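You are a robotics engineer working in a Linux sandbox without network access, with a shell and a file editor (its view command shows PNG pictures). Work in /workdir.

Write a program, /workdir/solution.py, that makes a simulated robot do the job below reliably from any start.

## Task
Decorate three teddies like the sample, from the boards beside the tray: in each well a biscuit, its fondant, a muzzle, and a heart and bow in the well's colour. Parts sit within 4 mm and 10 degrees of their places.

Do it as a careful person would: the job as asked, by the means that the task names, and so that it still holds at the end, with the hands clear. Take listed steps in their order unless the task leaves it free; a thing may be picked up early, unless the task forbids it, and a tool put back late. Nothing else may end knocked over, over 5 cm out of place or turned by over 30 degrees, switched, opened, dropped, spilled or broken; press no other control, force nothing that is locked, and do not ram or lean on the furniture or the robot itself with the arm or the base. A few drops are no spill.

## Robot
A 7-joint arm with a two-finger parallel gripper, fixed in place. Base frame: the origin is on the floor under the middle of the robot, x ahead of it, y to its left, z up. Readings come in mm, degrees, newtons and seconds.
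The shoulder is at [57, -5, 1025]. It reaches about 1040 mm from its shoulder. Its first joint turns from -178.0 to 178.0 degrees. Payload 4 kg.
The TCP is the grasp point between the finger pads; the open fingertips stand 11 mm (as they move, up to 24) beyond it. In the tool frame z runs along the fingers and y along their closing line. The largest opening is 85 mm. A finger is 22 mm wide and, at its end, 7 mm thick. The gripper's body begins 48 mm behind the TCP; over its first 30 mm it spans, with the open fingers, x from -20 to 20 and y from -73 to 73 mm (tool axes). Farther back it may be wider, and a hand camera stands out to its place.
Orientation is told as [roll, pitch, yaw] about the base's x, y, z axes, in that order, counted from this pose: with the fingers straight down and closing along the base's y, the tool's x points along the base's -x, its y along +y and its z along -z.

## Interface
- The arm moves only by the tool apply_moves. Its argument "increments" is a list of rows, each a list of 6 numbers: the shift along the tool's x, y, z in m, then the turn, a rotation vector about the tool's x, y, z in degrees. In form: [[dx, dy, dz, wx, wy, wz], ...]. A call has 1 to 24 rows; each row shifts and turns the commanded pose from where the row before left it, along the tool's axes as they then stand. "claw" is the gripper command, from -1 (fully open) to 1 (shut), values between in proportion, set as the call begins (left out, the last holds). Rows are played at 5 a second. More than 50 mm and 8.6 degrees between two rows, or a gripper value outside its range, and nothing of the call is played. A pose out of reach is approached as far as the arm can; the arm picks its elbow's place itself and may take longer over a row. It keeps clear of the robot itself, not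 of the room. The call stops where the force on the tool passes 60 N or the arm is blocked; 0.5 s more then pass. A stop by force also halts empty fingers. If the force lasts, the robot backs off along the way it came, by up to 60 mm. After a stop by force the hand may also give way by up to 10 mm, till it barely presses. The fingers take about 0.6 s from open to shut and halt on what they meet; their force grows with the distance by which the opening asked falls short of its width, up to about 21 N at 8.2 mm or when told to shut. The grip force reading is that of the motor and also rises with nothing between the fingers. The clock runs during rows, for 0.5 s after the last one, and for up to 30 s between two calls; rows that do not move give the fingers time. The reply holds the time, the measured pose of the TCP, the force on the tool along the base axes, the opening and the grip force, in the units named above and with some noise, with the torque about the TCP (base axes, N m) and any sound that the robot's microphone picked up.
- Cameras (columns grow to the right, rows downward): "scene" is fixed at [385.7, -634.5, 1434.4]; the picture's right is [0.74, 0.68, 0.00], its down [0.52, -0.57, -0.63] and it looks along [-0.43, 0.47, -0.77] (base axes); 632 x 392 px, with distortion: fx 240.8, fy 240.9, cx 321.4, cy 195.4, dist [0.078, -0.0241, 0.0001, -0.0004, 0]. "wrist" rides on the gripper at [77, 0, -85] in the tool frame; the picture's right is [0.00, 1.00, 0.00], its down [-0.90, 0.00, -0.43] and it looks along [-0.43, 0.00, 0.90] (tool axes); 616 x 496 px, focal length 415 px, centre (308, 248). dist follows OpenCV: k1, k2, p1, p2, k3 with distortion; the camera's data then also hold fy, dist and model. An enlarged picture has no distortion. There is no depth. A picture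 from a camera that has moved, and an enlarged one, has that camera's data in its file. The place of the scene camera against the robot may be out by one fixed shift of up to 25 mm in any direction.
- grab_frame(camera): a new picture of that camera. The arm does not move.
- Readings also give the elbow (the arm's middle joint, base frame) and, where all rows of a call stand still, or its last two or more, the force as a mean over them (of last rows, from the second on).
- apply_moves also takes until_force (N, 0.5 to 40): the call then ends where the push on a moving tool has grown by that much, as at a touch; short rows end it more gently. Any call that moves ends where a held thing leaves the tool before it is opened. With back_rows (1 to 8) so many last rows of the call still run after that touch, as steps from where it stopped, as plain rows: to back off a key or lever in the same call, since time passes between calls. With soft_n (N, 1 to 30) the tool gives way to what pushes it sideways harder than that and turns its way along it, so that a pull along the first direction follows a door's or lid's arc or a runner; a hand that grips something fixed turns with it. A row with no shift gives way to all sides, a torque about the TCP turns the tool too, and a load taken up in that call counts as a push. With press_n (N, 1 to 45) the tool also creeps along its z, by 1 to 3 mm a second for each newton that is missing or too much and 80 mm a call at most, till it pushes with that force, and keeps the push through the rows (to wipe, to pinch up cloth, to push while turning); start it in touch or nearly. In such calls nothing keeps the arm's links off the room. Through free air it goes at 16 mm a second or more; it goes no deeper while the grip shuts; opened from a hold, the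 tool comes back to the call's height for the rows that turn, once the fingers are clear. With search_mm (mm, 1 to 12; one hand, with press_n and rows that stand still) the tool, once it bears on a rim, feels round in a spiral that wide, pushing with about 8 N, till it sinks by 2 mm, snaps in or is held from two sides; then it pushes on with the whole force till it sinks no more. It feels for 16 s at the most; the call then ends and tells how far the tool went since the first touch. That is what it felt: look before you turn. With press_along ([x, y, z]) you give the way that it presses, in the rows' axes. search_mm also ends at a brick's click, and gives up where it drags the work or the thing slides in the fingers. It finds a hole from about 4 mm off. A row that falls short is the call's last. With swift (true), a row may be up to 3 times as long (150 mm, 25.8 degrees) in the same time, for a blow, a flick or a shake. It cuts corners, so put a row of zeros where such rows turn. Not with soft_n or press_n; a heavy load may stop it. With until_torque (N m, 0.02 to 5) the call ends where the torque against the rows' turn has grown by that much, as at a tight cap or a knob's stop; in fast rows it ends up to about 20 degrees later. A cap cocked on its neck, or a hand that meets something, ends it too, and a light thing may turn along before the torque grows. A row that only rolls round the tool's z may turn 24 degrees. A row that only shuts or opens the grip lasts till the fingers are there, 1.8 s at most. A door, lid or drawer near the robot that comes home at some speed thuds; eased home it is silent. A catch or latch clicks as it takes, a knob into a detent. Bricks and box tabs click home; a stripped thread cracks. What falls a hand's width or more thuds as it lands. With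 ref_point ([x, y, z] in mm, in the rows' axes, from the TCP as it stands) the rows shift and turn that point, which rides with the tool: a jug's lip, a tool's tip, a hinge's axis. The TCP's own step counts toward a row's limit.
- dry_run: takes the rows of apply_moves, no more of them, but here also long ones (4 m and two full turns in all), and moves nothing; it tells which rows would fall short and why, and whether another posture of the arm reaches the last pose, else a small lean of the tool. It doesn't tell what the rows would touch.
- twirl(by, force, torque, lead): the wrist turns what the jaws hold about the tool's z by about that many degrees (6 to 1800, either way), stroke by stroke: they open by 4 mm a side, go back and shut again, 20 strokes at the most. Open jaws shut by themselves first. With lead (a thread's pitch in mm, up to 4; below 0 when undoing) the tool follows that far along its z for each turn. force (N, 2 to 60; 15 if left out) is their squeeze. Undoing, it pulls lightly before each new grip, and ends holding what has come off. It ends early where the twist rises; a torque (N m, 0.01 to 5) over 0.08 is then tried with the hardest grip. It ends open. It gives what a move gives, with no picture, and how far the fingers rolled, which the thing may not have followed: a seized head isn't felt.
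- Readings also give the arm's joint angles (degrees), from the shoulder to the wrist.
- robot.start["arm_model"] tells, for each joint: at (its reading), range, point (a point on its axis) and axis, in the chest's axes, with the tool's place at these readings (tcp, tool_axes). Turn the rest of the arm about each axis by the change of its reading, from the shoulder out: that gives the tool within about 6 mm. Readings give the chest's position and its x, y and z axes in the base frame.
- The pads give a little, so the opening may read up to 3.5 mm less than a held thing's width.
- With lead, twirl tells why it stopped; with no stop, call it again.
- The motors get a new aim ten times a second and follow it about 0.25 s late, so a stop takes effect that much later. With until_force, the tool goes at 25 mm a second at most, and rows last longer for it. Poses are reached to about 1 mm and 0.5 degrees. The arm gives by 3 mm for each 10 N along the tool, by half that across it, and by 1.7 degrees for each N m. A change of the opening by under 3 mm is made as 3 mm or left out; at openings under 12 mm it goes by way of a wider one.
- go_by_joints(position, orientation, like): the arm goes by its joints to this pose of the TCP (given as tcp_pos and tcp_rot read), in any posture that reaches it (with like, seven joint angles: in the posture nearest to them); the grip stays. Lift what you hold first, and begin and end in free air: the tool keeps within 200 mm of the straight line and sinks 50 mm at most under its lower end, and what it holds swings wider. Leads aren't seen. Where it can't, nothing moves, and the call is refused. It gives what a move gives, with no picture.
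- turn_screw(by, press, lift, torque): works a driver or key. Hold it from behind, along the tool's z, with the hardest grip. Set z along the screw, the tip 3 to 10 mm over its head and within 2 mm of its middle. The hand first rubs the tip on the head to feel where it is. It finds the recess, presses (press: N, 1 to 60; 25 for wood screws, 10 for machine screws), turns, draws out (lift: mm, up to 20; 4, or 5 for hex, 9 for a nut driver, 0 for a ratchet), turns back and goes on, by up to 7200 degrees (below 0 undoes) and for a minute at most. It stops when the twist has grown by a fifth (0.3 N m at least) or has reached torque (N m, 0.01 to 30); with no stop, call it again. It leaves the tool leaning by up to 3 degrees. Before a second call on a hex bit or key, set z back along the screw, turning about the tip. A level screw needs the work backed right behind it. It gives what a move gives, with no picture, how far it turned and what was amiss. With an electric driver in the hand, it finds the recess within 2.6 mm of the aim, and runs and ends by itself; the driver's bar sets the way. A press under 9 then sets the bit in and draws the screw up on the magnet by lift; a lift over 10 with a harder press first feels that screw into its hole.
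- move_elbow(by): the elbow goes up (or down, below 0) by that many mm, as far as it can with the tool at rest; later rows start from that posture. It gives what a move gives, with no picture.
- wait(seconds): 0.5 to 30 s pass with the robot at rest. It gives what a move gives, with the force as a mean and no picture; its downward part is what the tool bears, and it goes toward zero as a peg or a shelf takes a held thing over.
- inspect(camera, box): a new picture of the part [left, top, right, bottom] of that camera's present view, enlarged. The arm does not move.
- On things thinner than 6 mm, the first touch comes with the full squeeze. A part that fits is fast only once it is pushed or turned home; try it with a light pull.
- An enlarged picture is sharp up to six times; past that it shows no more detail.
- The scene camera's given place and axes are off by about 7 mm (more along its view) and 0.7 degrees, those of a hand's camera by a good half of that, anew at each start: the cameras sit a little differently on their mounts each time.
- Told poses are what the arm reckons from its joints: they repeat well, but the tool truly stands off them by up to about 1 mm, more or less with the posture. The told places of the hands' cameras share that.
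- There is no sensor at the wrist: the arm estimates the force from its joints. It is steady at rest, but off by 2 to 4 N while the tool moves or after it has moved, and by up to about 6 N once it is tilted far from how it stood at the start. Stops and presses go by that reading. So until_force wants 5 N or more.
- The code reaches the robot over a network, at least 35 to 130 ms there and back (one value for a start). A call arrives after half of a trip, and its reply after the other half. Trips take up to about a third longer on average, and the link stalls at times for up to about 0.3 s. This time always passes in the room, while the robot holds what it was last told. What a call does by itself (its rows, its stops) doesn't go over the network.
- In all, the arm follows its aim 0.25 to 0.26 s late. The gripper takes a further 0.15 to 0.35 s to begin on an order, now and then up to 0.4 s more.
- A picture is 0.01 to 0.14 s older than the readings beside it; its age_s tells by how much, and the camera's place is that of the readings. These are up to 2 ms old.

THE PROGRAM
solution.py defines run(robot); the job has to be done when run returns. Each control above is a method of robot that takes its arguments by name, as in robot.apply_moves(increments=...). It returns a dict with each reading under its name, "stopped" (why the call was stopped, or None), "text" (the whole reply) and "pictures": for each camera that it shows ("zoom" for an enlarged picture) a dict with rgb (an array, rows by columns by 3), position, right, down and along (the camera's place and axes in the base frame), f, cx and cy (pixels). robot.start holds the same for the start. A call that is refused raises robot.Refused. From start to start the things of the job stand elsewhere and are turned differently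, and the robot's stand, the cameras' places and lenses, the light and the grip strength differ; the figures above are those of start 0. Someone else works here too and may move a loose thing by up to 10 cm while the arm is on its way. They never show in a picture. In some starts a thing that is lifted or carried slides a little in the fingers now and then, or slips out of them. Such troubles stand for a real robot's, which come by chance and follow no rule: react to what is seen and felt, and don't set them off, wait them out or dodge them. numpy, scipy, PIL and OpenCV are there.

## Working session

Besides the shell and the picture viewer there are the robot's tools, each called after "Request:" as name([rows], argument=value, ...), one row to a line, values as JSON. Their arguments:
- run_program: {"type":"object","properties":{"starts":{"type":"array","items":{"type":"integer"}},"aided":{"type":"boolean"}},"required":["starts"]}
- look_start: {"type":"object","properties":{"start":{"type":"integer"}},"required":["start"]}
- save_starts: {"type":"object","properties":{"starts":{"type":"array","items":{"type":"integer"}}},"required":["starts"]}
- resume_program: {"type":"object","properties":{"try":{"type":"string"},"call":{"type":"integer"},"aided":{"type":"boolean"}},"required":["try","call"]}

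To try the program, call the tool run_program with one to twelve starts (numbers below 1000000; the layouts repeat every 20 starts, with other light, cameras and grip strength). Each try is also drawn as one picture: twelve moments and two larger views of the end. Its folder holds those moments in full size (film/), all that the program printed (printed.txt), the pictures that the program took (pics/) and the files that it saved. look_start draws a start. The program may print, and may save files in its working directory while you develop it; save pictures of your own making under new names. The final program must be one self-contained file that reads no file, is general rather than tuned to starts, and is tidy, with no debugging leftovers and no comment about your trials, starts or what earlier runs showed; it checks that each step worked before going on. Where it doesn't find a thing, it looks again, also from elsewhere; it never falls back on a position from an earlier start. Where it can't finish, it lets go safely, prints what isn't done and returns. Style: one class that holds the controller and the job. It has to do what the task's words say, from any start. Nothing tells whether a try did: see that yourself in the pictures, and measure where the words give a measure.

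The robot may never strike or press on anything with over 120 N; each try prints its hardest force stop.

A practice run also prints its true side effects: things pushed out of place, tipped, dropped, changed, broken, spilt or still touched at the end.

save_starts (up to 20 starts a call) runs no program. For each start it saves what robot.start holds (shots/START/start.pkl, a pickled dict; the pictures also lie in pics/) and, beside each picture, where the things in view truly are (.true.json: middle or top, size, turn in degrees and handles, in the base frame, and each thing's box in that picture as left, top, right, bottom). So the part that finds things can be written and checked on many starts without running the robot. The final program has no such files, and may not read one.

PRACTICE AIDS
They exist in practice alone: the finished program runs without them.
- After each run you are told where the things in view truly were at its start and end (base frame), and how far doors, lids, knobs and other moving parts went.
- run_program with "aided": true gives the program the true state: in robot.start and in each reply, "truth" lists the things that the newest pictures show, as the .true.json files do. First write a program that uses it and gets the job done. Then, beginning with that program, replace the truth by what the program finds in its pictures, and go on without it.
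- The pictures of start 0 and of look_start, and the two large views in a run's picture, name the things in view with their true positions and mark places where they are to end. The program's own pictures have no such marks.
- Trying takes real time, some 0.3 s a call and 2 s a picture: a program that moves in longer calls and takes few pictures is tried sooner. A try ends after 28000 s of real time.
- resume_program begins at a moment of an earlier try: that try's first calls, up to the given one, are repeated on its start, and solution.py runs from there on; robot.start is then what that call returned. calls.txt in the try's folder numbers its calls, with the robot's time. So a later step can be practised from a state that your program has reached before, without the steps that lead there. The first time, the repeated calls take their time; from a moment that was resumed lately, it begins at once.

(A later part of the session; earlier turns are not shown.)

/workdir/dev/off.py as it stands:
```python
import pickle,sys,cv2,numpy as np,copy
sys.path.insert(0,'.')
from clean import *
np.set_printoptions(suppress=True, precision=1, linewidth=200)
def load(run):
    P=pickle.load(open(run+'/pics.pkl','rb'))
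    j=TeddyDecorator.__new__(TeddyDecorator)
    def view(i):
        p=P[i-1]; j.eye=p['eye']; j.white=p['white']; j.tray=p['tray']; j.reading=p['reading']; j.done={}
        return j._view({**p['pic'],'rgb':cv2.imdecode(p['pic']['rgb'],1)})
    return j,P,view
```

```bash
cd /workdir && sed -n 420,930p src/3_job.py
```

```text
            self.tray = fit.pose
        return found

    def _match_tray(self, view, levels, yaws, step):
        x, y = np.meshgrid(np.arange(-132, 133, step), np.arange(-48, 49, step))
        pattern, mask = np.zeros(x.shape + (2,), np.float32), np.ones(x.shape, np.float32)
        for well, colour in enumerate(WELLS):
            across = abs(x - (well - 1) * PITCH)
            pattern[(across < PANEL[0] / 2) & (abs(y) < PANEL[1] / 2)] = COLOURS[colour]
            mask[(across < 24) & (abs(y - WELL_OFFSET) < 32)] = 0
        matches = []
        for level, yaw in itertools.product(levels, yaws):
            distance = (level - view.mount[2, 3]) / view.mount[2, 2]
            plane = frame(apply(view.mount, (0, 0, distance)), yaw)
            points, colours, clear = self._top_view(view, plane, 0.8 * distance + 100, step)
            faint = 1e-3 * np.sin(points[..., :2])
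            tint = np.where(clear[..., None], colours[..., :2], faint).astype(np.float32)
            score = np.nan_to_num(cv2.matchTemplate(tint, pattern, cv2.TM_CCOEFF_NORMED, mask=mask))
            corner = np.unravel_index(score.argmax(), score.shape)
            middle = points[corner[0] + x.shape[0] // 2, corner[1] + x.shape[1] // 2]
            matches.append((score[corner], frame(middle, yaw)))
        return max(matches, key=lambda match: match[0])[1]

    def _fit_tray(self, views, tray, free, reaches):
        """Fits the panels' edges.  The state is the tray's x, y, z and yaw, the mount's error
        and the edges' bias.  Gives the pose, the number of edge points in view and the share
        of them that agree."""
        points, normals, tints = panel_edges()
        state = np.r_[tray[:3, 3], yaw_of(tray), change_between(np.eye(4), self.eye), 0]
        free = list(free) + [10]
        prior = np.r_[np.zeros(4), np.full(3, 0.02), np.full(3, 0.3), 2]

        def placed(values):
            state[free] = values
            pose = frame(state[:3], state[3])
            return apply(pose, points + state[10] * normals), normals @ pose[:3, :3].T

        def misses(values):
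            edge, eye = placed(values), nudge(state[4:10])
            return np.concatenate([self._misses(view, *edge, pixels, eye)[clear & sharp]
                                   for view, (pixels, clear, sharp) in zip(views, edges)]
                                  + [prior * state])

        for reach in reaches:
            edges = [self._edges(view, *placed(state[free]), reach,
                                 lambda colours: (colours[..., :2] * tints[:, None]).sum(-1))
                     for view in views]
            fit = least_squares(misses, state[free], loss='cauchy', f_scale=reach / 3)
            state[free] = fit.x
            self.eye = nudge(state[4:10])
        visible = sum(clear.sum() for _, clear, _ in edges)
        agree = (abs(fit.fun[:-len(state)]) < 0.8).sum()
        return SimpleNamespace(pose=frame(state[:3], state[3]), edges=visible,
                               match=agree / max(visible, 1))

    # ------------------------------------------------------------------ finding the parts

    def _survey(self):
        """Notes the parts on the boards, and looks further until the sample is read."""
        for station in OVER_BOARDS:
            self._scan(apply(self.tray, (*station, 0)))
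        self.pegs = [SimpleNamespace(pose=pose, part=PARTS[name], bare=False)
                     for (name, _), known in self.stock.items() for pose in known
                     if not self._is_on_tray(pose)]
        for station in STATIONS[::-1] * 2:
            if any(self._read_sample(heart) for heart in self.stock.pop(('heart', 'yellow'))):
                return
            self._scan(apply(self.tray, (*station, 0)))
        raise RuntimeError('the sample cannot be read')

    def _read_sample(self, heart):
        """Measures where the teddy with this yellow heart wears its decorations."""
        fondant = PARTS['fondant']
        stands = self._stands(PARTS['heart'], heart @ frame((0, 15, 0)))
        views = [self._look(stand, FULL_OPEN) for stand in stands]
        body = self._locate(views, fondant, fondant.colour, heart, 30)
        if body is None:
            return False
        top = frame(body.pose[:3, 3] + (0, 0, fondant.height), yaw_of(body.pose))
        for part in DECORATIONS:
            colour = part.colour or 'yellow'
            worn = self._locate(views, part, colour, top, 30)
            if worn is None:
                return False
            level = frame((*worn.pose[:2, 3], top[2, 3]), yaw_of(worn.pose))
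            pose = self._fit(views[:1], part, colour, level, FLAT).pose
            self.layout[part.name] = np.linalg.inv(top) @ turned_like(part, pose, yaw_of(top))
        return True

    def _scan(self, point, wanted=None):
        """Looks down on a point and notes the loose parts round it: all that lie flat, or the
        wanted ones however they lie."""
        view = self._look_down(point, FULL_OPEN)
        around = frame((point[0], point[1], self.tray[2, 3] + PEG_HEIGHT))
        everything = [(part, colour) for part in PARTS.values()
                      for colour in ([part.colour] if part.colour else WELLS)]
        for part, colour in wanted or everything + [(PARTS['heart'], 'yellow')]:
            known = self.stock.setdefault((part.name, colour), [])
            poses = self._spot(view, part, colour, around, 230)
            if wanted and not part.large:
                poses += self._spot(view, ON_EDGE[part.name], colour, around, 130)
            for pose in poses:
                if (self._is_loose(view, part, colour, pose)
                        and all(gap(pose, other) > 8 for other in known)):
                    known.append(turned_like(part, pose, yaw_of(self.tray)))

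    def _is_loose(self, view, part, colour, pose):
        """False for what belongs to the sample on its yellow card or to a finished place."""
        _, colours, _ = self._top_view(view, pose, 30, 2)
        if colour != 'yellow' and likeness(colours, 'yellow').mean() > 0.12:
            return False
        return all(gap(pose, self._place(well, part)) > 7
                   for well, name in self.done if name == part.name)

    def _find(self, part, colour, last_seen):
        """Measures the nearest loose part of a kind, searching ever wider when none is known."""
        wanted = [(part, colour)]
        if last_seen is not None:
            self._scan(last_seen[:3, 3], wanted)
        origin = self.tray if last_seen is None else last_seen
        for count, station in enumerate((None,) + STATIONS):
            if count == 1:
                self._look_for_tray(self.tray[2, 3])
            if station:
                self._scan(apply(self.tray, (*station, 0)), wanted)
            known = self.stock.setdefault((part.name, colour), [])
            known.sort(key=lambda pose: gap(pose, origin))
            while known:
                seen = self._measure(part, colour, known.pop(0), 110)
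                if seen is not None:
                    known[:] = [pose for pose in known if gap(pose, seen.pose) > part.radius]
                    return seen
        return None

    def _measure(self, part, colour, guess, radius):
        """How the part nearest to a guess lies, from two close views, or None."""
        opening = part.grips[0].width + 20
        for _ in range(4):
            above = self._look(self._stands(part, guess)[0], opening)
            last = self.tray
            if self._is_on_tray(guess) and self._track_tray(above) > 10:
                guess = self.tray @ np.linalg.inv(last) @ guess
                continue
            poses = [pose for pose in self._spot_near(above, part, colour, guess, radius)
                     if self._is_loose(above, part, colour, pose)]
            if not part.large and all(gap(pose, guess) > 15 for pose in poses):
                standing = self._standing(above, ON_EDGE[part.name], colour, guess)
                if standing is not None:
                    return standing
            if not poses:
                return None
            pose = min(poses, key=partial(gap, guess))
            pose = turned_like(part, pose, yaw_of(self.tray))
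            moved = gap(pose, guess) > 15 or abs(wrap(yaw_of(pose) - yaw_of(guess))) > 25
            guess = pose
            if moved:
                continue
            close_up = self._zoom(above, guess) if part.name in PATCHES else None
            views = [above, self._look(self._stands(part, guess)[1], opening)]
            seen = self._locate(views, part, colour, guess, 15)
            if seen is None:
                continue
            face_up = seen.dots >= len(part.dots)
            if not face_up and (part.large or seen.match < 0.85):
                return None
            pose = turned_like(part, self._levelled(views, seen), yaw_of(self.tray))
            if close_up and not self._is_on_peg(pose):
                face_up = self._shading(close_up, seen) > ROUNDED
            return altered(seen, pose=pose, face_up=face_up)
        return None

    def _standing(self, view, bar, colour, guess):
        """A decoration that stands on its edge near a guess, seen from above, or None."""
        ground = frame((*guess[:2, 3], self.tray[2, 3]))
        for pose in self._spot(view, bar, colour, ground, 20):
            rise = self._depths(self._relief(bar, pose), apply(pose, bar.points)[None]).min()
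            seen = self._fit([view], bar, colour, raised(pose, rise), FLAT)
            if (seen.match > 0.75 and self._contrast(view, seen) > 0.06
                    and self._is_loose(view, bar, colour, pose)):
                return altered(seen, face_up=False)
        return None

    def _contrast(self, view, seen):
        """How well a part stands out all round, which a piece of a strip or rim does not."""
        part = seen.part
        rings = part.points + np.multiply.outer((-1.2, 3), part.normals) + (0, 0, part.walls[1])
        (inside, around), _ = self._colours(view, apply(seen.pose, rings))
        steps = (around - np.median(inside, axis=0)) * (1, 1, 0.3)
        return np.percentile(np.linalg.norm(steps, axis=1), 5)

    def _shading(self, close_up, seen):
        """How unevenly the light falls on the patch where a part's top is rounded and its
        underside flat."""
        patch = PATCHES[seen.part.name] * np.linspace(0.7, 1, 4)[:, None, None]
        ticks = np.linspace(-1.5, 1.5, 11)
        return min(self._colours(close_up, apply(seen.pose, patch + (x, y, 4.7)))[0][..., 2].std()
                   for x, y in itertools.product(ticks, ticks))

    def _levelled(self, views, seen):
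        """A sharper pose for a part that lies flat at the height of its peg or of its place."""
        part, pose = seen.part, seen.pose
        on_tray = self._is_on_tray(pose)
        level = self.tray[2, 3] + (part.level if on_tray else PEG_HEIGHT)
        slack = 4.5 if on_tray and (pose[2, 3] < level or not part.large) else 2.2
        if abs(pose[2, 3] - level) + np.sin(np.radians(tilt_of(pose))) * part.radius > slack:
            return pose
        flat = frame((*pose[:2, 3], level), yaw_of(pose))
        return self._fit(views, part, seen.colour, flat, FLAT, (2, 1.5)).pose

    def _stands(self, part, pose):
        """Two viewpoints for a part: from straight above, and from just over its grip."""
        turn = np.clip(wrap(yaw_of(pose) - yaw_of(self.tray)), -45, 45)
        height = max(pose[2, 3] + 30, self.tray[2, 3] + 30)
        over = frame((*pose[:2, 3], height), yaw_of(self.tray) + turn)
        tool = min((grip_pose(over, part.grips[0], 0, -90, lean)
                    for lean in sorted(range(-30, 31, 3), key=abs)), key=self._overreach)
        return tool @ frame((-55, 0, -35)), tool

    def _locate(self, views, part, colour, guess, radius):
        """The full pose of the part that two views show near a guess, or None."""
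        rays = []
        for view in views:
            poses = self._spot_near(view, part, colour, guess, radius)
            if not poses:
                return None
            pose = min(poses, key=lambda other: gap(other, guess))
            origin = (view.mount @ self.eye)[:3, 3]
            rays.append((origin, apply(pose, (0, 0, part.walls[1])) - origin))
        (first, out), (second, back) = rays
        runs = np.linalg.lstsq(np.c_[out, -back], second - first, rcond=None)[0]
        top = (first + runs[0] * out + second + runs[1] * back) / 2
        pose = frame(top - (0, 0, part.walls[1]), yaw_of(pose))
        level = self._fit(views, part, colour, pose, FLAT + (2,))
        leaning = self._fit(views, part, colour, level.pose, range(6))
        sag = np.sin(np.radians(tilt_of(leaning.pose))) * part.radius
        best = leaning if sag > (1.8 if part.large else 3) else level
        on_table = abs(best.pose[2, 3] - self.tray[2, 3] - 5) < 20
        return best if best.match > 0.65 and on_table else None

    def _spot_near(self, view, part, colour, guess, radius):
        """Spots a part at the height of a guess, or else lower or higher."""
        for rise in (0, -6, 6, -12):
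            if poses := self._spot(view, part, colour, raised(guess, rise), radius):
                break
        return poses

    def _spot(self, view, part, colour, around, radius):
        """Rough poses of the things in a view that have the part's outline and colour."""
        step, turn = (1.0, 6) if part.large else (0.6, 10)
        plane = frame(around[:3, 3] + (0, 0, part.walls[1]))
        points, colours, clear = self._top_view(view, plane, radius + part.radius + 3, step)
        alike = (clear * likeness(colours, colour)).astype(np.float32)
        half = int(part.radius / step) + 2
        rows, columns = np.nonzero(cv2.blur(alike, (half, half))[half:-half, half:-half] > 0.4)
        if not len(rows):
            return []
        crop = np.s_[rows.min():rows.max() + 2 * half + 1, columns.min():columns.max() + 2 * half + 1]
        points, alike, grain = points[crop], alike[crop], edge_field(colours[crop], clear[crop], step)
        yaws = np.arange(0, part.period or 1, turn)
        scores = [cv2.matchTemplate(alike, body, cv2.TM_CCORR) * cv2.matchTemplate(grain, rim, cv2.TM_CCORR)
                  for body, rim in (stencils(part, yaw, step, half) for yaw in yaws)]
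        best, which = np.max(scores, axis=0), np.argmax(scores, axis=0)
        poses = []
        while best.max() > 0.5 and len(poses) < 8:
            row, column = np.unravel_index(best.argmax(), best.shape)
            x, y, _ = points[row + half, column + half]
            poses.append(frame((x, y, around[2, 3]), yaws[which[row, column]]))
            cv2.circle(best, (int(column), int(row)), int(part.radius / step), 0, -1)
        return poses

    def _fit(self, views, part, colour, pose, free, reaches=(3, 2, 1.5)):
        """Fits a part's silhouette and dark dots in the views, changing only the free axes.
        The edges' bias and how much a grip has narrowed the part are found along with them."""
        free = [axis for axis in free if axis != 5 or part.period] + [6, 7]
        change = np.zeros(8)
        shape = part

        def narrowed(points):
            return np.reshape(points, (-1, 3)) * (1 - change[7] / part.radius, 1, 1)

        def misses(values):
            change[free] = values
            moved = pose @ nudge(change[:6])
            terms = [self._misses(view, apply(moved, narrowed(rim) + change[6] * part.normals),
                                  part.normals @ moved[:3, :3].T, pixels)[clear & sharp]
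                     for view, rim, pixels, clear, sharp in edges]
            for view, dot, pixel in dots:
                point = apply(moved, narrowed(dot)[0])
                scale = np.linalg.norm(point - view.mount[:3, 3]) / view.focal
                terms += [(self._project(view, point) - pixel) * scale] * 12
            return np.concatenate(terms + [0.02 * values, values[-2:]])

        for reach in reaches:
            edges = [(view, *self._part_edges(view, shape, colour, pose, reach)) for view in views]
            dots = [(view, dot, self._dot(view, pose @ frame(dot), reach))
                    for view in views for dot in shape.dots]
            dots = [dot for dot in dots if dot[2] is not None]
            fit = least_squares(misses, np.zeros(len(free)), loss='cauchy', f_scale=reach / 4)
            change[free] = fit.x
            pose = pose @ nudge(change[:6])
            shape = altered(part, points=narrowed(shape.points), dots=narrowed(shape.dots))
        visible = sum(clear.sum() for *_, clear, _ in edges)
        used = sum((clear & sharp).sum() for *_, clear, sharp in edges)
        match = (abs(fit.fun[:used]) < 0.8).sum() / max(visible, 0.4 * len(views) * len(part.points))
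        share = np.ptp(shape.points[:, 0]) / np.ptp(part.points[:, 0])
        return SimpleNamespace(part=part, colour=colour, pose=pose, face_up=True, dots=len(dots),
                               match=match if 0.8 < share < 1.1 else 0, share=share)

    def _part_edges(self, view, part, colour, pose, reach):
        """The outline as the camera sees it past the part's walls, and the edges found near it."""
        camera = apply(np.linalg.inv(pose), (view.mount @ self.eye)[:3, 3])
        facing = ((camera - part.points) * part.normals).sum(1) > 0
        rim = part.points + np.where(facing, *part.walls)[:, None] * (0, 0, 1)
        face = apply(pose, part.points - 2 * part.normals + (0, 0, part.height))
        colours, clear = self._colours(view, face[None])
        inside = colours[clear & (likeness(colours, colour) > 0.3)]
        own = np.median(inside, axis=0) if len(inside) else np.r_[COLOURS[colour], -0.5]

        def closeness(samples):
            return -np.minimum(np.linalg.norm((samples - own) * (1, 1, 0.08), axis=-1), 0.4)

        return (rim, *self._edges(view, apply(pose, rim), part.normals @ pose[:3, :3].T, reach, closeness))

    def _dot(self, view, place, reach):
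        """The pixel of a small dark dot (an eye or a nose) near a place, or None."""
        points, colours, clear = self._top_view(view, place, reach + 4, 0.25)
        light = np.ascontiguousarray(colours[..., 2])
        disc = cv2.getStructuringElement(cv2.MORPH_ELLIPSE, (23, 23))
        dark = cv2.GaussianBlur(cv2.morphologyEx(light, cv2.MORPH_BLACKHAT, disc) * clear, (0, 0), 2.5)
        near = np.linalg.norm(points - place[:3, 3], axis=-1) < reach
        peak = np.unravel_index((dark * near).argmax(), dark.shape)
        if dark[peak] < 0.25:
            return None
        close = np.linalg.norm(points - points[peak], axis=-1) < 2.5
        weight = np.maximum(dark - 0.5 * dark[peak], 0) * close
        return self._project(view, np.tensordot(weight, points, 2) / weight.sum())

    # ------------------------------------------------------------------ the hand camera

    def _look_down(self, point, opening=None):
        """A view from high above a point.  Up there the elbow is set upright again."""
        camera = frame((point[0], point[1], self.tray[2, 3] + SCAN_HEIGHT),
                       yaw_of(self.tray) - 90, CAMERA_LEAN)
        stand = camera @ DOWN @ frame(np.negative(CAMERA))
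        self._move(stand, opening=opening)
        if abs(self.reading['joint angles'][2]) > 40:
            self._swing(stand)
        return self._look()

    def _look(self, stand=None, opening=None):
        if stand is not None:
            self._move(stand, opening=opening)
        return self._view(self.robot.grab_frame(camera='wrist')['pictures']['wrist'])

    def _zoom(self, view, pose):
        """An enlarged view of what lies at a pose in the present view."""
        size = np.array(view.clear.shape[::-1])
        middle = np.clip(self._project(view, pose[:3, 3]), size / 10, size - size / 10)
        box = np.r_[middle - size / 10, middle + size / 10].astype(int).tolist()
        return self._view(self.robot.inspect(camera='wrist', box=box)['pictures']['zoom'])

    def _view(self, picture):
        """A picture as log colours, with its camera and a mask of what the fingers leave clear."""
        mount = frame(picture['position'])
        axes = np.transpose([picture['right'], picture['down'], picture['along']])
        mount[:3, :3] = Rotation.from_matrix(axes).as_matrix()
        logs = np.log(cv2.GaussianBlur(picture['rgb'].astype(np.float32), (0, 0), 0.8) + 4)
        red, green, blue = np.moveaxis(logs, -1, 0)
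        view = SimpleNamespace(mount=mount, focal=picture['f'], centre=(picture['cx'], picture['cy']),
                               colour=np.dstack([red - green, blue - green, logs.mean(-1)]),
                               tool=tool_pose(self.reading), clear=np.zeros_like(red))
        view.clear[2:-2, 2:-2] = 1
        tip = (0, self.reading['width'] / 2, tip_length(self.reading['width']))
        for side, corners in itertools.product((-1, 1), (FINGER, LINKAGE)):
            view = self._masked(view, apply(view.tool, np.add(corners, tip) * (1, side, 1)))
        return view

    def _masked(self, view, corners):
        """The view without what a thing with these corners hides."""
        hull = cv2.convexHull(self._project(view, corners).astype(np.int32))
        return altered(view, clear=cv2.fillConvexPoly(view.clear.copy(), hull, 0))

    def _project(self, view, points, eye=None):
        camera = view.mount @ (self.eye if eye is None else eye)
        local = (points - camera[:3, 3]) @ camera[:3, :3]
        return local[..., :2] / np.maximum(local[..., 2:], 1) * view.focal + view.centre

    def _colours(self, view, points):
        """The colours at a grid of points, without the warm tint of shade, and where they show."""
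        pixels = self._project(view, points)
        colours = sample(view.colour, pixels) - self.white
        shade = np.clip(-0.5 - colours[..., 2:], 0, 1.2)
        return colours - shade * SHADE_TINT, sample(view.clear, pixels) > 0.99

    def _top_view(self, view, plane, radius, step):
        ticks = np.arange(-radius, radius + step / 2, step)
        points = apply(plane, np.dstack([*np.meshgrid(ticks, ticks), np.zeros((len(ticks),) * 2)]))
        return (points, *self._colours(view, points))

    def _edges(self, view, points, normals, reach, measure):
        """Along each normal, the pixel where a measure of the colour falls most steeply."""
        steps = np.linspace(-reach, reach, 41)
        colours, clear = self._colours(view, points[:, None] + steps[:, None] * normals[:, None])
        fall = -np.gradient(measure(colours), steps, axis=1)
        best = (fall * (1 - 0.4 * (steps / reach) ** 2)).argmax(1)
        peak = fall[np.arange(len(best)), best]
        weight = np.maximum(fall - 0.5 * peak[:, None], 0) * (abs(steps - steps[best, None]) < 1.2)
        offset = weight @ steps / (weight.sum(1) + 1e-9)
        return self._project(view, points + offset[:, None] * normals), clear.all(1), peak > 0.022

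    def _misses(self, view, points, normals, pixels, eye=None):
        """How far the found edge pixels lie across the outline, in mm."""
        here = self._project(view, points, eye)
        along = self._project(view, points + np.cross((0, 0, 1), normals), eye) - here
        miss = pixels - here
        return (miss[:, 0] * along[:, 1] - miss[:, 1] * along[:, 0]) / (along ** 2).sum(1)

    # ------------------------------------------------------------------ the arm

    def _overreach(self, tool):
        wrist = apply(tool, (0, 0, -self.hand_length))
        return max(0.0, np.linalg.norm(wrist - self.shoulder) - self.arm_length + 18)

    def _twist(self, tool):
        """About the angle that the last joint takes at a pose."""
        x, y, _ = tool[:3, 3] - self.shoulder
        return wrap(180 + yaw_of(tool @ DOWN) - np.degrees(np.arctan2(y, x)))

    def _rows(self, goal, step, ease):
        """Rows along a straight line, turning the way round that the last joint allows."""
        start, end = (Rotation.from_matrix((tool @ DOWN)[:3, :3]).as_euler('ZYX', degrees=True)
                      for tool in (self.aim, goal))
        joint = self.reading['joint angles'][-1]
        turn = self._twist(goal) - joint - wrap(self._twist(self.aim) - joint)
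        end[0] = start[0] + turn + wrap(end[0] - start[0] - turn)
        shift = goal[:3, 3] - self.aim[:3, 3]
        size = max(np.linalg.norm(shift) / step, np.linalg.norm(end - start) / 7.5)
        shares = np.linspace(0, 1, int(size * (1.6 if ease else 1)) + 2)
        if ease:
            shares = (1 - np.cos(np.pi * shares)) / 2
        poses = [frame(self.aim[:3, 3] + share * shift, *(start + share * (end - start)))
                 @ DOWN for share in shares]
        return [change_between(*pair) for pair in itertools.pairwise(poses)]

    def _play(self, rows, opening=None, **options):
        """Plays rows and keeps track of the commanded pose.  Tells whether all of them ran."""
        if opening is not None:
            self.opening = float(np.clip(opening, 0, FULL_OPEN))
            options['claw'] = 1 - 2 * self.opening / FULL_OPEN
        for first in range(0, len(rows), 24):
            batch = rows[first:first + 24]
            self.reading = self.robot.apply_moves(
                increments=[(row / (1000, 1000, 1000, 1, 1, 1)).tolist() for row in batch], **options)
            measured = tool_pose(self.reading)
            if self.reading['stopped'] or 'out of reach' in self.reading['text']:
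                self.slipped |= 'left the tool' in (self.reading['stopped'] or '')
                self.aim = measured
                return False
            for row in batch:
                self.aim = self.aim @ nudge(row)
            self.aim = measured @ nudge(np.clip(change_between(measured, self.aim), -SLACK, SLACK))
        return True

    def _move(self, goal, opening=None, step=45.0, careful=False):
        """Goes to a pose.  A careful move starts and ends softly and is given up after a slip."""
        for _ in range(2):
            if self._play(self._rows(goal, step, careful) + STILL * 2, opening):
                return
            if careful and self.slipped:
                return

    def _swing(self, goal):
        """Goes between two poses high over the table by the joints, ending with the elbow up."""
        x, y, _ = goal[:3, 3] - self.shoulder
        posture = [np.degrees(np.arctan2(y, x)), 30, 0, 90, 0, 45, self._twist(goal)]
        angles = Rotation.from_matrix((goal @ DOWN)[:3, :3]).as_euler('xyz', degrees=True)
        try:
            self.reading = self.robot.go_by_joints(
                position=goal[:3, 3].tolist(), orientation=angles.tolist(), like=posture)
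            self.aim = tool_pose(self.reading)
        except self.robot.Refused:
            self._move(goal)

    def _settle(self, goal):
        """Works off the last fraction of a millimetre."""
        for _ in range(3):
            error = goal[:3, 3] - self.reading['tcp_pos']
            if abs(error[2]) < 0.35 and abs(error).max() < 0.7:
                return
            self._play([change_between(self.aim, frame(0.8 * error) @ self.aim)])

    def _lower(self, goal, step=2.0):
        """Goes down slowly to a pose.  Tells whether the hand met something on the way."""
        if self._play(self._rows(goal, step, False), until_force=6):
            self._settle(goal)
            return False
        return True

    def _grip(self, opening):
        self._play(STILL * 4, opening)


def run(robot):
    TeddyDecorator(robot).run()
```

```bash
cd /workdir && cat dev/log.py; ls runs | tail -12; ls runs/028_start117; grep -n "" runs/028_start117/log.txt | sed -n 1,90p | cut -c1-220
```

```text
# ---------------- development logging
import pickle, time, traceback
np.set_printoptions(suppress=True, precision=1, linewidth=200)
TN={'biscuit':'bare teddy biscuit','fondant':'fondant teddy cover','heart':'tummy heart','bow':'sugar bow','muzzle':'sugar muzzle'}
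def ps(T): return None if T is None else '(%.1f %.1f %.1f y%.1f t%.1f)'%(*T[:3,3],yaw_of(T),tilt_of(T))
class Logged(TeddyDecorator):
    def __init__(s,robot):
        super().__init__(robot); s.lines=[]; s.truth=robot.start.get('truth',[]); s.pics=[]; s.ncall=0; s.notes=[]; s.tag=''
    def log(s,*a): s.lines.append('%4.0f c%d p%d '%(s.reading['clock'],s.ncall,len(s.pics))+' '.join(str(x) for x in a))
    def note(s,*a): s.log('!!',*a); s.notes.append(s.lines[-1])
    def tr(s,name,T):
        c=[t for t in s.truth if t['name']==TN.get(name,name)]
        if not c: return ''
        t=min(c,key=lambda t:np.linalg.norm(np.array(t['centre'][:2])-T[:2,3]))
        return 'true(%d %d z%d-%d y%d t%d)'%(*t['centre'][:2],*t['foot_top_z'],t['yaw'],t['tilt'])
    def _play(s,rows,opening=None,**o):
        ok=super()._play(rows,opening,**o); s.ncall+=(len(rows)+23)//24 if ok else 1; r=s.reading; s.truth=r.get('truth',s.truth)
        if not ok:
            why=r['stopped'] or 'reach'; why='SLIP' if 'left the' in why else 'touch' if 'changed by' in why else why[:70]
            (s.log if why=='touch' and s.tag=='cal' else s.note)('stop',why,r['tcp_pos'],r['width'])
        snd=[l for l in r['text'].splitlines() if 'sound' in l.lower() or 'heard' in l.lower()]
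        if snd: s.note(snd)
        return ok
    def _look(s,stand=None,opening=None):
        if stand is not None: s._move(stand,opening=opening)
        g=s.robot.grab_frame(camera='wrist'); s.ncall+=1; s.truth=g.get('truth',s.truth); p=g['pictures']['wrist']
        s.pics.append(dict(tag=s.tag,pic={**p,'rgb':cv2.imencode('.png',p['rgb'],[cv2.IMWRITE_PNG_COMPRESSION,1])[1]},reading={k:v for k,v in s.reading.items() if k in('tcp_pos','tcp_rot','width','joint angles','clock')},truth=s.truth,eye=s.eye,white=s.white,tray=s.tray,done=dict(s.done)))
        return s._view(p)
    def _calibrate(s):
        s.tag='cal'; super()._calibrate(); s.log('cal',change_between(np.eye(4),s.eye).round(2).tolist(),ps(s.tray),s.tr('teddy tray',s.tray),s.white)
    def _track_tray(s,view):
        d=super()._track_tray(view)
        if d>1.5: s.note('tray moved %.1f'%d,ps(s.tray),s.tr('teddy tray',s.tray))
        return d
    def _survey(s):
        s.tag='sample'; super()._survey(); s.log('layout',{k:ps(v) for k,v in s.layout.items()},{k:len(v) for k,v in s.stock.items()})
    def _scan(s,point,wanted=None):
        if wanted: s.tag='scan'
        super()._scan(point,wanted)
        if wanted: s.log('scan',np.round(point[:2]),[tuple(p[:2,3].round().astype(int).tolist()) for p in s.stock[wanted[0][0].name,wanted[0][1]]],s.tr(wanted[0][0].name,frame(point)))
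    def _locate(s,views,part,colour,guess,radius):
        f=super()._locate(views,part,colour,guess,radius)
        s.log('  locate',part.name,f and '%s m %.2f dots %d'%(ps(f.pose),f.match,f.dots)); return f
    def _measure(s,part,colour,guess,radius):
        s.tag=f'{part.name} {colour} '+('find' if radius>50 else 'check'); f=super()._measure(part,colour,guess,radius)
        well=None if radius>50 else s.well
        (s.note if f is None or not f.face_up else s.log)(' measure',part.name,well,ps(f and f.pose),s.tr(part.name,guess if f is None else f.pose),change_between(s._place(well,part),f.pose)[[0,1,5]] if f is not None and well is not None else '',
            '' if f is None else 'sh%.2f'%f.share+('' if f.face_up else ' DOWN' if f.part.flat else ' EDGE'))
        return f
    def _shading(s,z,seen):
        r=super()._shading(z,seen); s.log('  rim %s %s %.3f'%(seen.part.name,seen.colour,r),s.tr(seen.part.name,seen.pose)); s.pics[-1]['zoom']=(s.zoompic,seen.part.name,seen.colour,seen.pose); return r
    def _view(s,p):
        if p['f']>1000: s.ncall+=1; s.zoompic={**p,'rgb':cv2.imencode('.png',p['rgb'])[1]}
        return super()._view(p)
    def _turn_over(s,part,leans):
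        s.note('TURN',len(leans)); super()._turn_over(part,leans)
    def _drag(s,part,pose):
        s.note('DRAG'); super()._drag(part,pose)
    def _swing(s,goal):
        q=s.reading['joint angles']; super()._swing(goal); s.ncall+=1; s.log('swing',np.round(q[:3]),np.round(s.reading['joint angles'][:3]),s.reading['stopped'] or '')
    def _choose_grip(s,part,pose,place,failed):
        i,tool=super()._choose_grip(part,pose,place,failed); s.cur=(part,pose,part.grips[i])
        s.log('  choose',i,'tilt %.0f overlap %.1f twist %.0f'%(tilt_of(tool@DOWN),overlap(*s.cur,tool),s._twist(tool))); return i,tool
    def _grip(s,o):
        closing=o<s.opening; super()._grip(o); r=s.reading
        if closing: s.log('  grip ask %.1f w %.1f F %.1f overlap %.1f'%(o,r['width'],r['gripper_force'],overlap(*s.cur,tool_pose(r))))
    def _pick(s,seen,place,failed):
        h=super()._pick(seen,place,failed)
        if h is None: s.note(' pick failed',seen.part.name,s.tr(seen.part.name,s.aim))
        return h
    def _seen_hold(s,view,seen,hold):
        h=super()._seen_hold(view,seen,hold); d=change_between(hold,h); part=seen.part
        (s.note if h is hold or abs(d[:2]).max()>2.5 else s.log)('  held',part.name,d[[0,1,2,5]],ps(view.tool@h),s.tr(part.name,view.tool@h),'w',s.reading['width']); return h
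    def _put(s,seen,*a):
        s.tag=f'{seen.part.name} {seen.colour} hover'; ok=super()._put(seen,*a)
        if not ok: s.note(' put failed',seen.part.name,s.tr(seen.part.name,s.aim))
        return ok
    def _fill(s,well,part):
        s.well=well; s.log('FILL',well,part.name); super()._fill(well,part)
        if (well,part.name) not in s.done: s.note('fill failed',well,part.name)
    def _inspect(s,well):
        s.tag='inspect'; before=set(s.done); super()._inspect(well)
        if before-set(s.done): s.note('reopened',before-set(s.done))
    def score(s):
        s._look_down(s.tray[:3,3],85); T=s.truth
        tr=[t for t in T if t['name']=='teddy tray']
        if not tr: return
        I=np.linalg.inv(frame([*tr[0]['centre'][:2],755],tr[0]['yaw'])); out=[]; worst=np.zeros(3)
        for k,y in dict(biscuit=0,fondant=0,muzzle=7,heart=-15.5,bow=22.5).items():
            for w in range(3):
                c=[(apply(I,[*t['centre'][:2],t['foot_top_z'][0]])-((w-1)*86,4+y,PARTS[k].level),t) for t in T if t['name']==TN[k]]
                if not c: out.append(f'{k[:3]}{w} unseen'); continue
                d,t=min(c,key=lambda x:np.linalg.norm(x[0]))
                e=(np.linalg.norm(d),abs(wrap(t['yaw']-tr[0]['yaw'],PARTS[k].period)) if PARTS[k].period else 0,t['tilt']); worst=np.maximum(worst,e)
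                s.log('score',k,w,d,e[1:])
                if e[0]>2.4 or e[1]>5 or e[2]>3: out.append('%s%d %.1f/%d/%d'%(k[:3],w,*e))
        print('worst',worst,' '.join(out))
def run(robot):
    j=Logged(robot); t0=time.process_time()
    try:
        j.run()
        if 'truth' in robot.start: j.score()
    except Exception: print(traceback.format_exc()[-900:])
    open('log.txt','w').write('\n'.join(j.lines)+'\n'); pickle.dump(j.pics,open('pics.pkl','wb'))
    print('cpu %.0f pics %d notes %d slips %d'%(time.process_time()-t0,len(j.pics),len(j.notes),sum('SLIP' in n for n in j.notes)))
026_start200
026_start201
027_start114
027_start117
027_start120
027_start121
027_start122
027_start123
028_start117
028_start122
028_start124
028_start125
calls.txt
film
film.png
log.txt
pics
pics.pkl
printed.txt
solution.py
1:   9 c1 p0 swing [-45.  26. -66.] [32. 12. -9.] 
2:  47 c18 p7 stop touch [474.2, 470.4, 779.4] 10.0
3:  50 c21 p8 cal [0.14, -0.07, 2.42, 0.15, -0.13, 0.16] (480.3 475.6 755.5 y-48.1 t0.0) true(481 475 z750-759 y-48 t0) [ 0. -0.  5.]
4:  72 c33 p14   locate fondant (165.2 695.7 764.1 y-47.7 t0.0) m 0.94 dots 4
5:  72 c33 p14   locate muzzle (170.2 700.2 767.8 y0.0 t0.0) m 0.94 dots 2
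6:  72 c33 p14   locate heart (153.7 685.2 767.4 y-47.7 t0.0) m 1.00 dots 0
7:  72 c33 p14   locate bow (181.8 710.8 768.0 y132.5 t0.0) m 1.00 dots 0
8:  72 c33 p14 layout {'muzzle': '(0.0 6.6 0.0 y0.0 t0.0)', 'heart': '(0.0 -15.6 0.0 y-0.0 t0.0)', 'bow': '(0.0 22.4 0.0 y0.5 t0.0)'} {('biscuit', 'golden'): 3, ('fondant', 'tan'): 3, ('muzzle', 'cream'): 3, ('heart', 'p
9:  72 c33 p14 FILL 2 biscuit
10:  76 c37 p16   locate biscuit (338.4 634.0 762.0 y-47.7 t0.0) m 0.99 dots 0
11:  76 c37 p16  measure biscuit None (338.6 634.1 762.5 y-47.7 t0.0) true(339 634 z762-768 y-48 t0)  sh1.01
12:  76 c37 p16   choose 0 tilt 0 overlap 5.0 twist -24
13:  83 c41 p16   grip ask 37.6 w 41.2 F 20.6 overlap 4.6
14:  90 c44 p17   held biscuit [-0.2 -0.5  0.   0.5] (540.0 414.1 775.9 y-47.7 t0.0) true(541 413 z775-781 y-48 t0) w 41.2
15: 101 c55 p19   locate biscuit (540.9 415.4 755.7 y-48.5 t0.0) m 0.98 dots 0
16: 101 c55 p19  measure biscuit 2 (540.9 415.3 755.5 y-48.5 t0.0) true(542 414 z755-761 y-48 t0) [-0.6  0.8 -0.4] sh1.00
17: 101 c55 p19 FILL 1 biscuit
18: 106 c59 p21   locate biscuit (283.4 694.9 762.6 y-47.7 t0.0) m 0.99 dots 0
19: 106 c59 p21  measure biscuit None (283.4 694.8 762.5 y-47.7 t0.0) true(284 694 z762-768 y-48 t0)  sh1.00
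20: 106 c59 p21   choose 0 tilt 6 overlap 4.4 twist -30
21: 112 c63 p21   grip ask 37.6 w 41.6 F 20.4 overlap 4.2
22: 118 c66 p22   held biscuit [-0.6 -0.2  0.   0.7] (482.6 478.5 776.8 y-47.5 t0.1) true(483 478 z776-783 y-47 t0) w 41.6
23: 127 c74 p24   locate biscuit (483.3 479.4 756.1 y-48.2 t0.0) m 0.99 dots 0
24: 127 c74 p24  measure biscuit 1 (483.1 479.3 755.5 y-48.2 t0.0) true(484 478 z755-761 y-48 t0) [-0.6  0.5 -0. ] sh1.01
25: 127 c74 p24 FILL 0 biscuit
26: 132 c78 p26   locate biscuit (228.3 755.8 763.4 y-47.8 t0.0) m 1.00 dots 0
27: 132 c78 p26  measure biscuit None (228.2 755.7 762.5 y-47.8 t0.0) true(229 755 z762-768 y-48 t0)  sh1.00
28: 132 c78 p26   choose 1 tilt 12 overlap 4.9 twist -36
29: 141 c85 p26   grip ask 55.1 w 58.0 F 16.9 overlap 3.7
30: 147 c88 p27   held biscuit [ 0.1 -0.2  0.   0. ] (425.4 542.8 776.4 y-48.0 t0.2) true(426 542 z776-782 y-49 t0) w 58.0
31: 158 c99 p29   locate biscuit (425.4 542.7 755.5 y-48.7 t0.0) m 0.97 dots 0
32: 158 c99 p29  measure biscuit 0 (425.4 542.7 755.5 y-48.7 t0.0) true(426 542 z755-761 y-49 t0) [-0.4 -0.  -0.5] sh1.00
33: 158 c99 p29 FILL 0 fondant
34: 163 c103 p31   locate fondant (648.1 314.8 761.9 y-37.7 t0.0) m 1.00 dots 4
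35: 163 c103 p31  measure fondant None (648.2 314.9 762.5 y-37.8 t0.0) true(649 315 z762-766 y-38 t0)  sh1.00
36: 163 c103 p31   choose 0 tilt 0 overlap 6.0 twist 24
37: 170 c107 p31   grip ask 35.5 w 37.6 F 7.2 overlap 6.1
38: 176 c110 p32   held fondant [-0.6  0.2 -0.5  0. ] (424.7 543.4 779.8 y-48.3 t0.1) true(426 543 z780-783 y-49 t0) w 37.6
39: 185 c118 p34   locate fondant (425.1 543.7 761.4 y-49.0 t0.0) m 0.98 dots 4
40: 185 c118 p34  measure fondant 0 (425.1 543.7 761.5 y-49.0 t0.0) true(426 543 z761-764 y-49 t0) [-1.2  0.2 -0.6] sh0.99
41: 185 c118 p34 FILL 1 fondant
42: 190 c122 p36   locate fondant (713.0 264.8 762.8 y-37.7 t0.0) m 1.00 dots 4
43: 190 c122 p36  measure fondant None (712.9 264.7 762.5 y-37.7 t0.0) true(714 264 z762-765 y-38 t0)  sh1.00
44: 190 c122 p36   choose 0 tilt 3 overlap 5.7 twist 30
45: 198 c126 p36 !! stop SLIP [716.5, 270.1, 781.7] 39.6
46: 198 c126 p36   grip ask 35.5 w 39.6 F 0.1 overlap 5.5
47: 202 c129 p36 !!  pick failed fondant true(713 265 z762-766 y-38 t0)
48: 204 c131 p37 scan [716. 269.] [(778, 214), (712, 265)] true(713 265 z762-766 y-38 t0)
49: 207 c135 p39   locate fondant (712.3 265.2 762.9 y-37.4 t0.0) m 1.00 dots 4
50: 207 c135 p39  measure fondant None (712.2 265.1 762.5 y-37.4 t0.0) true(713 265 z762-766 y-38 t0)  sh0.90
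51: 207 c135 p39   choose 1 tilt 0 overlap 6.0 twist 31
52: 214 c139 p39   grip ask 53.2 w 53.2 F 0.0 overlap 6.0
53: 217 c141 p39 !!  pick failed fondant true(713 265 z762-766 y-38 t0)
54: 218 c143 p40 scan [702. 251.] [(778, 214), (711, 265)] true(713 265 z762-766 y-38 t0)
55: 222 c147 p42   locate fondant (712.2 265.0 762.4 y-37.4 t0.0) m 1.00 dots 4
56: 222 c147 p42  measure fondant None (712.2 265.0 762.5 y-37.4 t0.0) true(713 265 z762-766 y-38 t0)  sh0.90
57: 222 c147 p42   choose 2 tilt 0 overlap 6.0 twist -61
58: 231 c151 p42   grip ask 53.4 w 55.2 F 5.0 overlap 5.4
59: 239 c154 p42 !! DROP (1, 'fondant')
60: 242 c156 p43 scan [501. 463.] [(778, 214)] true(512 450 z761-765 y-50 t0)
61: 247 c160 p45   locate fondant (777.5 214.6 762.6 y-37.7 t0.0) m 1.00 dots 4
62: 247 c160 p45  measure fondant None (777.5 214.6 762.5 y-37.7 t0.0) true(778 214 z762-765 y-38 t0)  sh1.00
63: 247 c160 p45   choose 0 tilt 12 overlap 4.6 twist 36
64: 254 c164 p45   grip ask 35.5 w 37.6 F 7.5 overlap 4.7
65: 262 c168 p46   held fondant [ 0.1 -0.5  0.   0. ] (483.5 478.2 781.0 y-48.1 t0.3) true(484 478 z780-785 y-48 t0) w 37.6
66: 273 c179 p48   locate fondant (483.8 479.2 763.8 y-48.5 t4.0) m 0.94 dots 4
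67: 273 c179 p48  measure fondant 1 (483.8 479.2 763.8 y-48.5 t4.0) true(485 479 z760-770 y-48 t5) [ 0.1  0.7 -0.4] sh0.99
68: 276 c181 p49 scan [489. 485.] [(483, 479)] true(485 479 z760-770 y-48 t5)
69: 279 c185 p51   locate fondant (483.8 479.1 763.6 y-48.5 t4.0) m 0.94 dots 4
70: 279 c185 p51  measure fondant None (483.8 479.1 763.6 y-48.5 t4.0) true(485 479 z760-770 y-48 t5)  sh0.99
71: 279 c185 p51   choose 3 tilt 1 overlap 4.3 twist 84
72: 289 c190 p51   grip ask 53.4 w 55.2 F 6.3 overlap 3.5
73: 291 c193 p52   held fondant [ 1.9 -0.5  0.   0.6] (484.3 477.7 777.1 y-47.3 t0.2) true(484 479 z776-787 y-47 t7) w 55.2
74: 305 c204 p54   locate fondant (482.8 481.3 763.8 y-49.0 t4.4) m 0.94 dots 4
75: 305 c204 p54  measure fondant 1 (482.8 481.3 763.8 y-49.0 t4.4) true(484 481 z760-769 y-49 t5) [-2.1  1.3 -0.8] sh0.98
76: 307 c206 p55 scan [487. 486.] [(482, 481)] true(484 481 z760-769 y-49 t5)
77: 311 c210 p57   locate fondant (482.8 481.5 764.2 y-49.1 t4.4) m 0.94 dots 4
78: 311 c210 p57  measure fondant None (482.8 481.5 764.2 y-49.1 t4.4) true(484 481 z760-769 y-49 t5)  sh0.98
79: 311 c210 p57   choose 0 tilt 4 overlap 3.2 twist -8
80: 317 c214 p57   grip ask 35.5 w 37.6 F 8.0 overlap 3.1
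81: 319 c217 p58   held fondant [ 0.5  0.2 -0.5 -0. ] (483.8 479.2 776.2 y-48.1 t0.2) true(484 478 z774-780 y-48 t2) w 37.6
82: 331 c228 p60   locate fondant (483.7 478.9 763.7 y-48.7 t4.1) m 0.94 dots 4
83: 331 c228 p60  measure fondant 1 (483.7 478.9 763.7 y-48.7 t4.1) true(485 478 z760-769 y-48 t5) [ 0.4  0.3 -0.5] sh0.99
84: 334 c230 p61 scan [489. 484.] [(483, 479)] true(485 478 z760-769 y-48 t5)
85: 337 c234 p63   locate fondant (483.7 478.7 763.5 y-48.7 t4.1) m 0.94 dots 4
86: 337 c234 p63  measure fondant None (483.7 478.7 763.5 y-48.7 t4.1) true(485 478 z760-769 y-48 t5)  sh0.99
87: 337 c234 p63   choose 3 tilt 4 overlap 3.9 twist 84
88: 348 c241 p63   grip ask 53.4 w 55.2 F 6.0 overlap 3.6
89: 351 c244 p64   held fondant [ 0.2 -1.5  0.   0. ] (482.6 477.6 777.0 y-48.1 t0.1) true(484 478 z775-785 y-48 t4) w 55.2
90: 364 c255 p66   locate fondant (484.0 480.1 762.9 y-49.2 t3.6) m 0.93 dots 4
```

```bash
cd /workdir && sed -n 118,132p runs/028_start117/calls.txt | cut -c1-330; cat runs/028_start117/printed.txt | head -20; grep -n -B6 -A8 "SLIP" runs/028_start122/log.txt | cut -c1-200 | head -60; grep -h "grip ask 35.5" runs/02*/log.txt | awk '{print $8,$10}' | sort | uniq -c | sort -k2n | head -70
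```

```text
118 185.1 s apply_moves
119 185.1 s grab_frame
120 188.6 s apply_moves
121 188.6 s grab_frame
122 190.4 s apply_moves
123 190.4 s grab_frame
124 192.2 s apply_moves
125 193.5 s apply_moves
126 195.1 s apply_moves
127 197.6 s apply_moves
128 198.9 s apply_moves
129 200.7 s apply_moves
130 201.8 s apply_moves
131 203.6 s apply_moves
132 203.7 s grab_frame
All three teddies are decorated.
worst [2.2 2.  0. ] 
cpu 145 pics 418 notes 87 slips 4
42- 198 c122 p34  measure fondant 0 (419.7 381.8 761.7 y-55.8 t0.0) true(419 382 z761-764 y-56 t0) [ 0.3 -0.3 -0.6] sh1.00
43- 198 c122 p34 FILL 1 fondant
44- 204 c126 p36   locate fondant (711.9 132.0 763.0 y-46.6 t0.0) m 1.00 dots 4
45- 204 c126 p36  measure fondant None (711.8 131.9 762.7 y-46.6 t0.0) true(711 133 z762-765 y-47 t0)  sh1.00
46- 204 c126 p36   choose 0 tilt 0 overlap 6.0 twist 32
47- 210 c130 p36   grip ask 35.5 w 38.3 F 8.0 overlap 5.6
48: 215 c132 p36 !! stop SLIP [568.8, 241.0, 799.3] 35.1
49- 216 c133 p36 !! DROP (1, 'fondant')
50- 218 c135 p37 scan [569. 241.] [(769, 73), (619, 224)] true(619 224 z750-762 y-46 t9)
51- 222 c139 p39   locate fondant (619.6 223.0 755.3 y-46.0 t7.8) m 1.00 dots 4
52- 222 c139 p39  measure fondant None (619.6 223.0 755.3 y-46.0 t7.8) true(619 224 z750-762 y-46 t9)  sh1.00
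53- 222 c139 p39   choose 0 tilt 8 overlap 2.4 twist 22
54- 229 c143 p39   grip ask 35.5 w 35.6 F 0.1 overlap -0.1
55- 232 c145 p39 !!  pick failed fondant true(619 225 z750-762 y-45 t9)
56- 234 c147 p40 scan [620. 232.] [(769, 73), (620, 224)] true(619 225 z750-762 y-45 t9)
--
176- 696 c471 p113 scan [381. 274.] [(698, -16), (379, 276), (498, 194), (487, 225), (496, 212), (506, 204), (479, 260)] true(378 277 z750-754 y-142 t0)
177- 701 c476 p115   locate heart (379.4 276.1 751.2 y-142.5 t0.0) m 0.98 dots 0
178- 701 c476 p115   rim heart green 0.067 true(378 277 z750-754 y-142 t0)
179- 701 c476 p115  measure heart None (379.4 276.1 751.2 y-142.5 t0.0) true(378 277 z750-754 y-142 t0)  sh0.97
180- 701 c476 p115   choose 0 tilt 0 overlap 4.4 twist -93
181- 708 c480 p115   grip ask 14.3 w 18.1 F 10.0 overlap 4.2
182: 714 c482 p115 !! stop SLIP [507.9, 234.3, 801.1] 12.7
183- 714 c482 p115 !!  put failed heart true(501 236 z764-769 y-59 t0)
184- 721 c488 p117 swing [-12.  22. -46.] [  2.  18. -27.] 
185- 721 c489 p118 scan [508. 234.] [(479, 260), (487, 225), (496, 212), (498, 194), (506, 204), (698, -16), (503, 235), (537, 228), (523, 204), (547, 231)] true(501 236 z764-769 y-59 t0)
186- 725 c494 p120   locate heart (502.8 235.3 765.9 y-59.5 t0.0) m 0.98 dots 0
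187- 725 c494 p120   rim heart green 0.057 true(501 236 z764-769 y-59 t0)
188- 725 c494 p120  measure heart None (502.5 235.1 764.7 y-59.5 t0.0) true(501 236 z764-769 y-59 t0)  sh1.01
189- 725 c494 p120   choose 0 tilt 0 overlap 3.8 twist 3
190- 734 c501 p120   grip ask 14.3 w 18.1 F 9.6 overlap 3.1
      1 34.3 0.0
      1 35.1 0.0
      1 35.2 0.0
      1 35.2 0.2
      3 35.2 0.3
      1 35.3 0.2
      1 35.6 0.1
      1 35.6 0.3
      1 36.0 0.1
      1 36.7 3.3
      1 37.1 3.3
      1 37.1 9.8
      1 37.4 10.5
      1 37.4 10.6
      1 37.4 7.6
      1 37.4 7.8
      1 37.4 8.5
      1 37.6 10.2
      1 37.6 6.6
      1 37.6 6.8
      1 37.6 7.2
      1 37.6 7.7
      1 37.6 7.8
      1 37.6 8.0
      1 37.6 8.2
      1 37.6 8.4
      1 37.6 8.6
      1 37.6 8.7
      1 37.6 8.8
      1 37.6 9.1
      1 37.6 9.5
      1 37.6 9.7
      2 37.6 6.4
      2 37.6 7.1
      2 37.6 7.5
      2 37.6 7.6
      2 37.6 7.9
      2 37.6 8.1
      2 37.6 8.5
      1 37.7 10.0
      1 37.7 10.3
      1 37.7 10.9
      1 37.7 7.5
      1 37.7 8.1
      1 37.7 9.9
      2 37.7 7.9
      2 37.7 8.2
      2 37.7 8.3
      1 37.8 6.9
      1 37.8 7.9
      1 38.0 10.5
      1 38.0 11.8
      1 38.0 13.4
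      1 38.0 6.0
      1 38.0 7.3
      1 38.0 7.4
      1 38.0 8.2
      1 38.0 8.4
      1 38.0 8.7
      1 38.0 9.6
      2 38.0 6.7
      1 38.1 5.4
      1 38.1 5.5
      1 38.1 5.8
      1 38.1 6.9
      1 38.1 7.2
      1 38.1 8.0
      1 38.1 8.7
      3 38.1 6.6
      1 38.2 5.6
```

```bash
cd /workdir && cat dev/dent.py | head -40; ls dev; grep -h "measure fondant [012] " runs/02*/log.txt | grep -o "sh[0-9.]*" | sort | uniq -c
```

```text
from off import *
import re
def scale(j,views,part,pose,colour='tan'):
    s=1.0
    for reach in (4,3,2,1.5):
        q=copy.copy(part); q.points=part.points*(s,1,1); q.dots=[]
        edges=[(v,*j._part_edges(v,q,colour,pose,reach)) for v in views]
        def misses(x):
            m=pose@nudge(np.r_[x[0],x[1],0,0,0,x[2]])
            return np.concatenate([j._misses(v,apply(m,rim*(1+x[3],1,1)+x[4]*part.normals),part.normals@m[:3,:3].T,px)[c&sh] for v,rim,px,c,sh in edges])
        x=least_squares(misses,np.zeros(5),loss='cauchy',f_scale=reach/4).x
        pose=pose@nudge(np.r_[x[0],x[1],0,0,0,x[2]]); s*=1+x[3]
    return s,pose
if __name__=='__main__':
  for run in sys.argv[1:]:
    j,P,view=load(run); print(run)
    for l in open(run+'/log.txt'):
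        m=re.search(r' p(\d+) .*measure fondant.*true\((\d+) (-?\d+) z\d+-\d+ y(-?\d+)',l)
        if m:
            i=int(m[1]); pose=frame((int(m[2])+.5,int(m[3]),762.3),int(m[4]))
            print('%.1f'%(100-100*scale(j,[view(i-1),view(i)],PARTS['fondant'],pose)[0]),end=' ')
        m=re.search(r'grip ask (\S+) w (\S+) F (\S+)',l)
        if m: print('[%s %s]'%(m[1],m[3]),end=' ')
    print()
base.py
cal.pkl
cal2.pkl
crop.py
dent.py
digest.py
drop.py
explore1.py
explore2.py
explore3.py
explore4.py
explore5.py
explore6.py
explore7.py
explore8.py
geo.py
geo2.py
log.py
mont.py
nasty.py
off.py
outl.pkl
show.py
t1.py
t10.py
t11.py
t12.py
t2.py
t3.py
t4.py
t5.py
t6.py
t7.py
t8.py
t9.py
v1.py
v2.py
x1.py
x19.npy
x2.py
x3.py
x4.py
x5.py
x6.py
zm.py
      4 sh0.98
     32 sh0.99
     59 sh1.00
     12 sh1.01
      1 sh1.02
```

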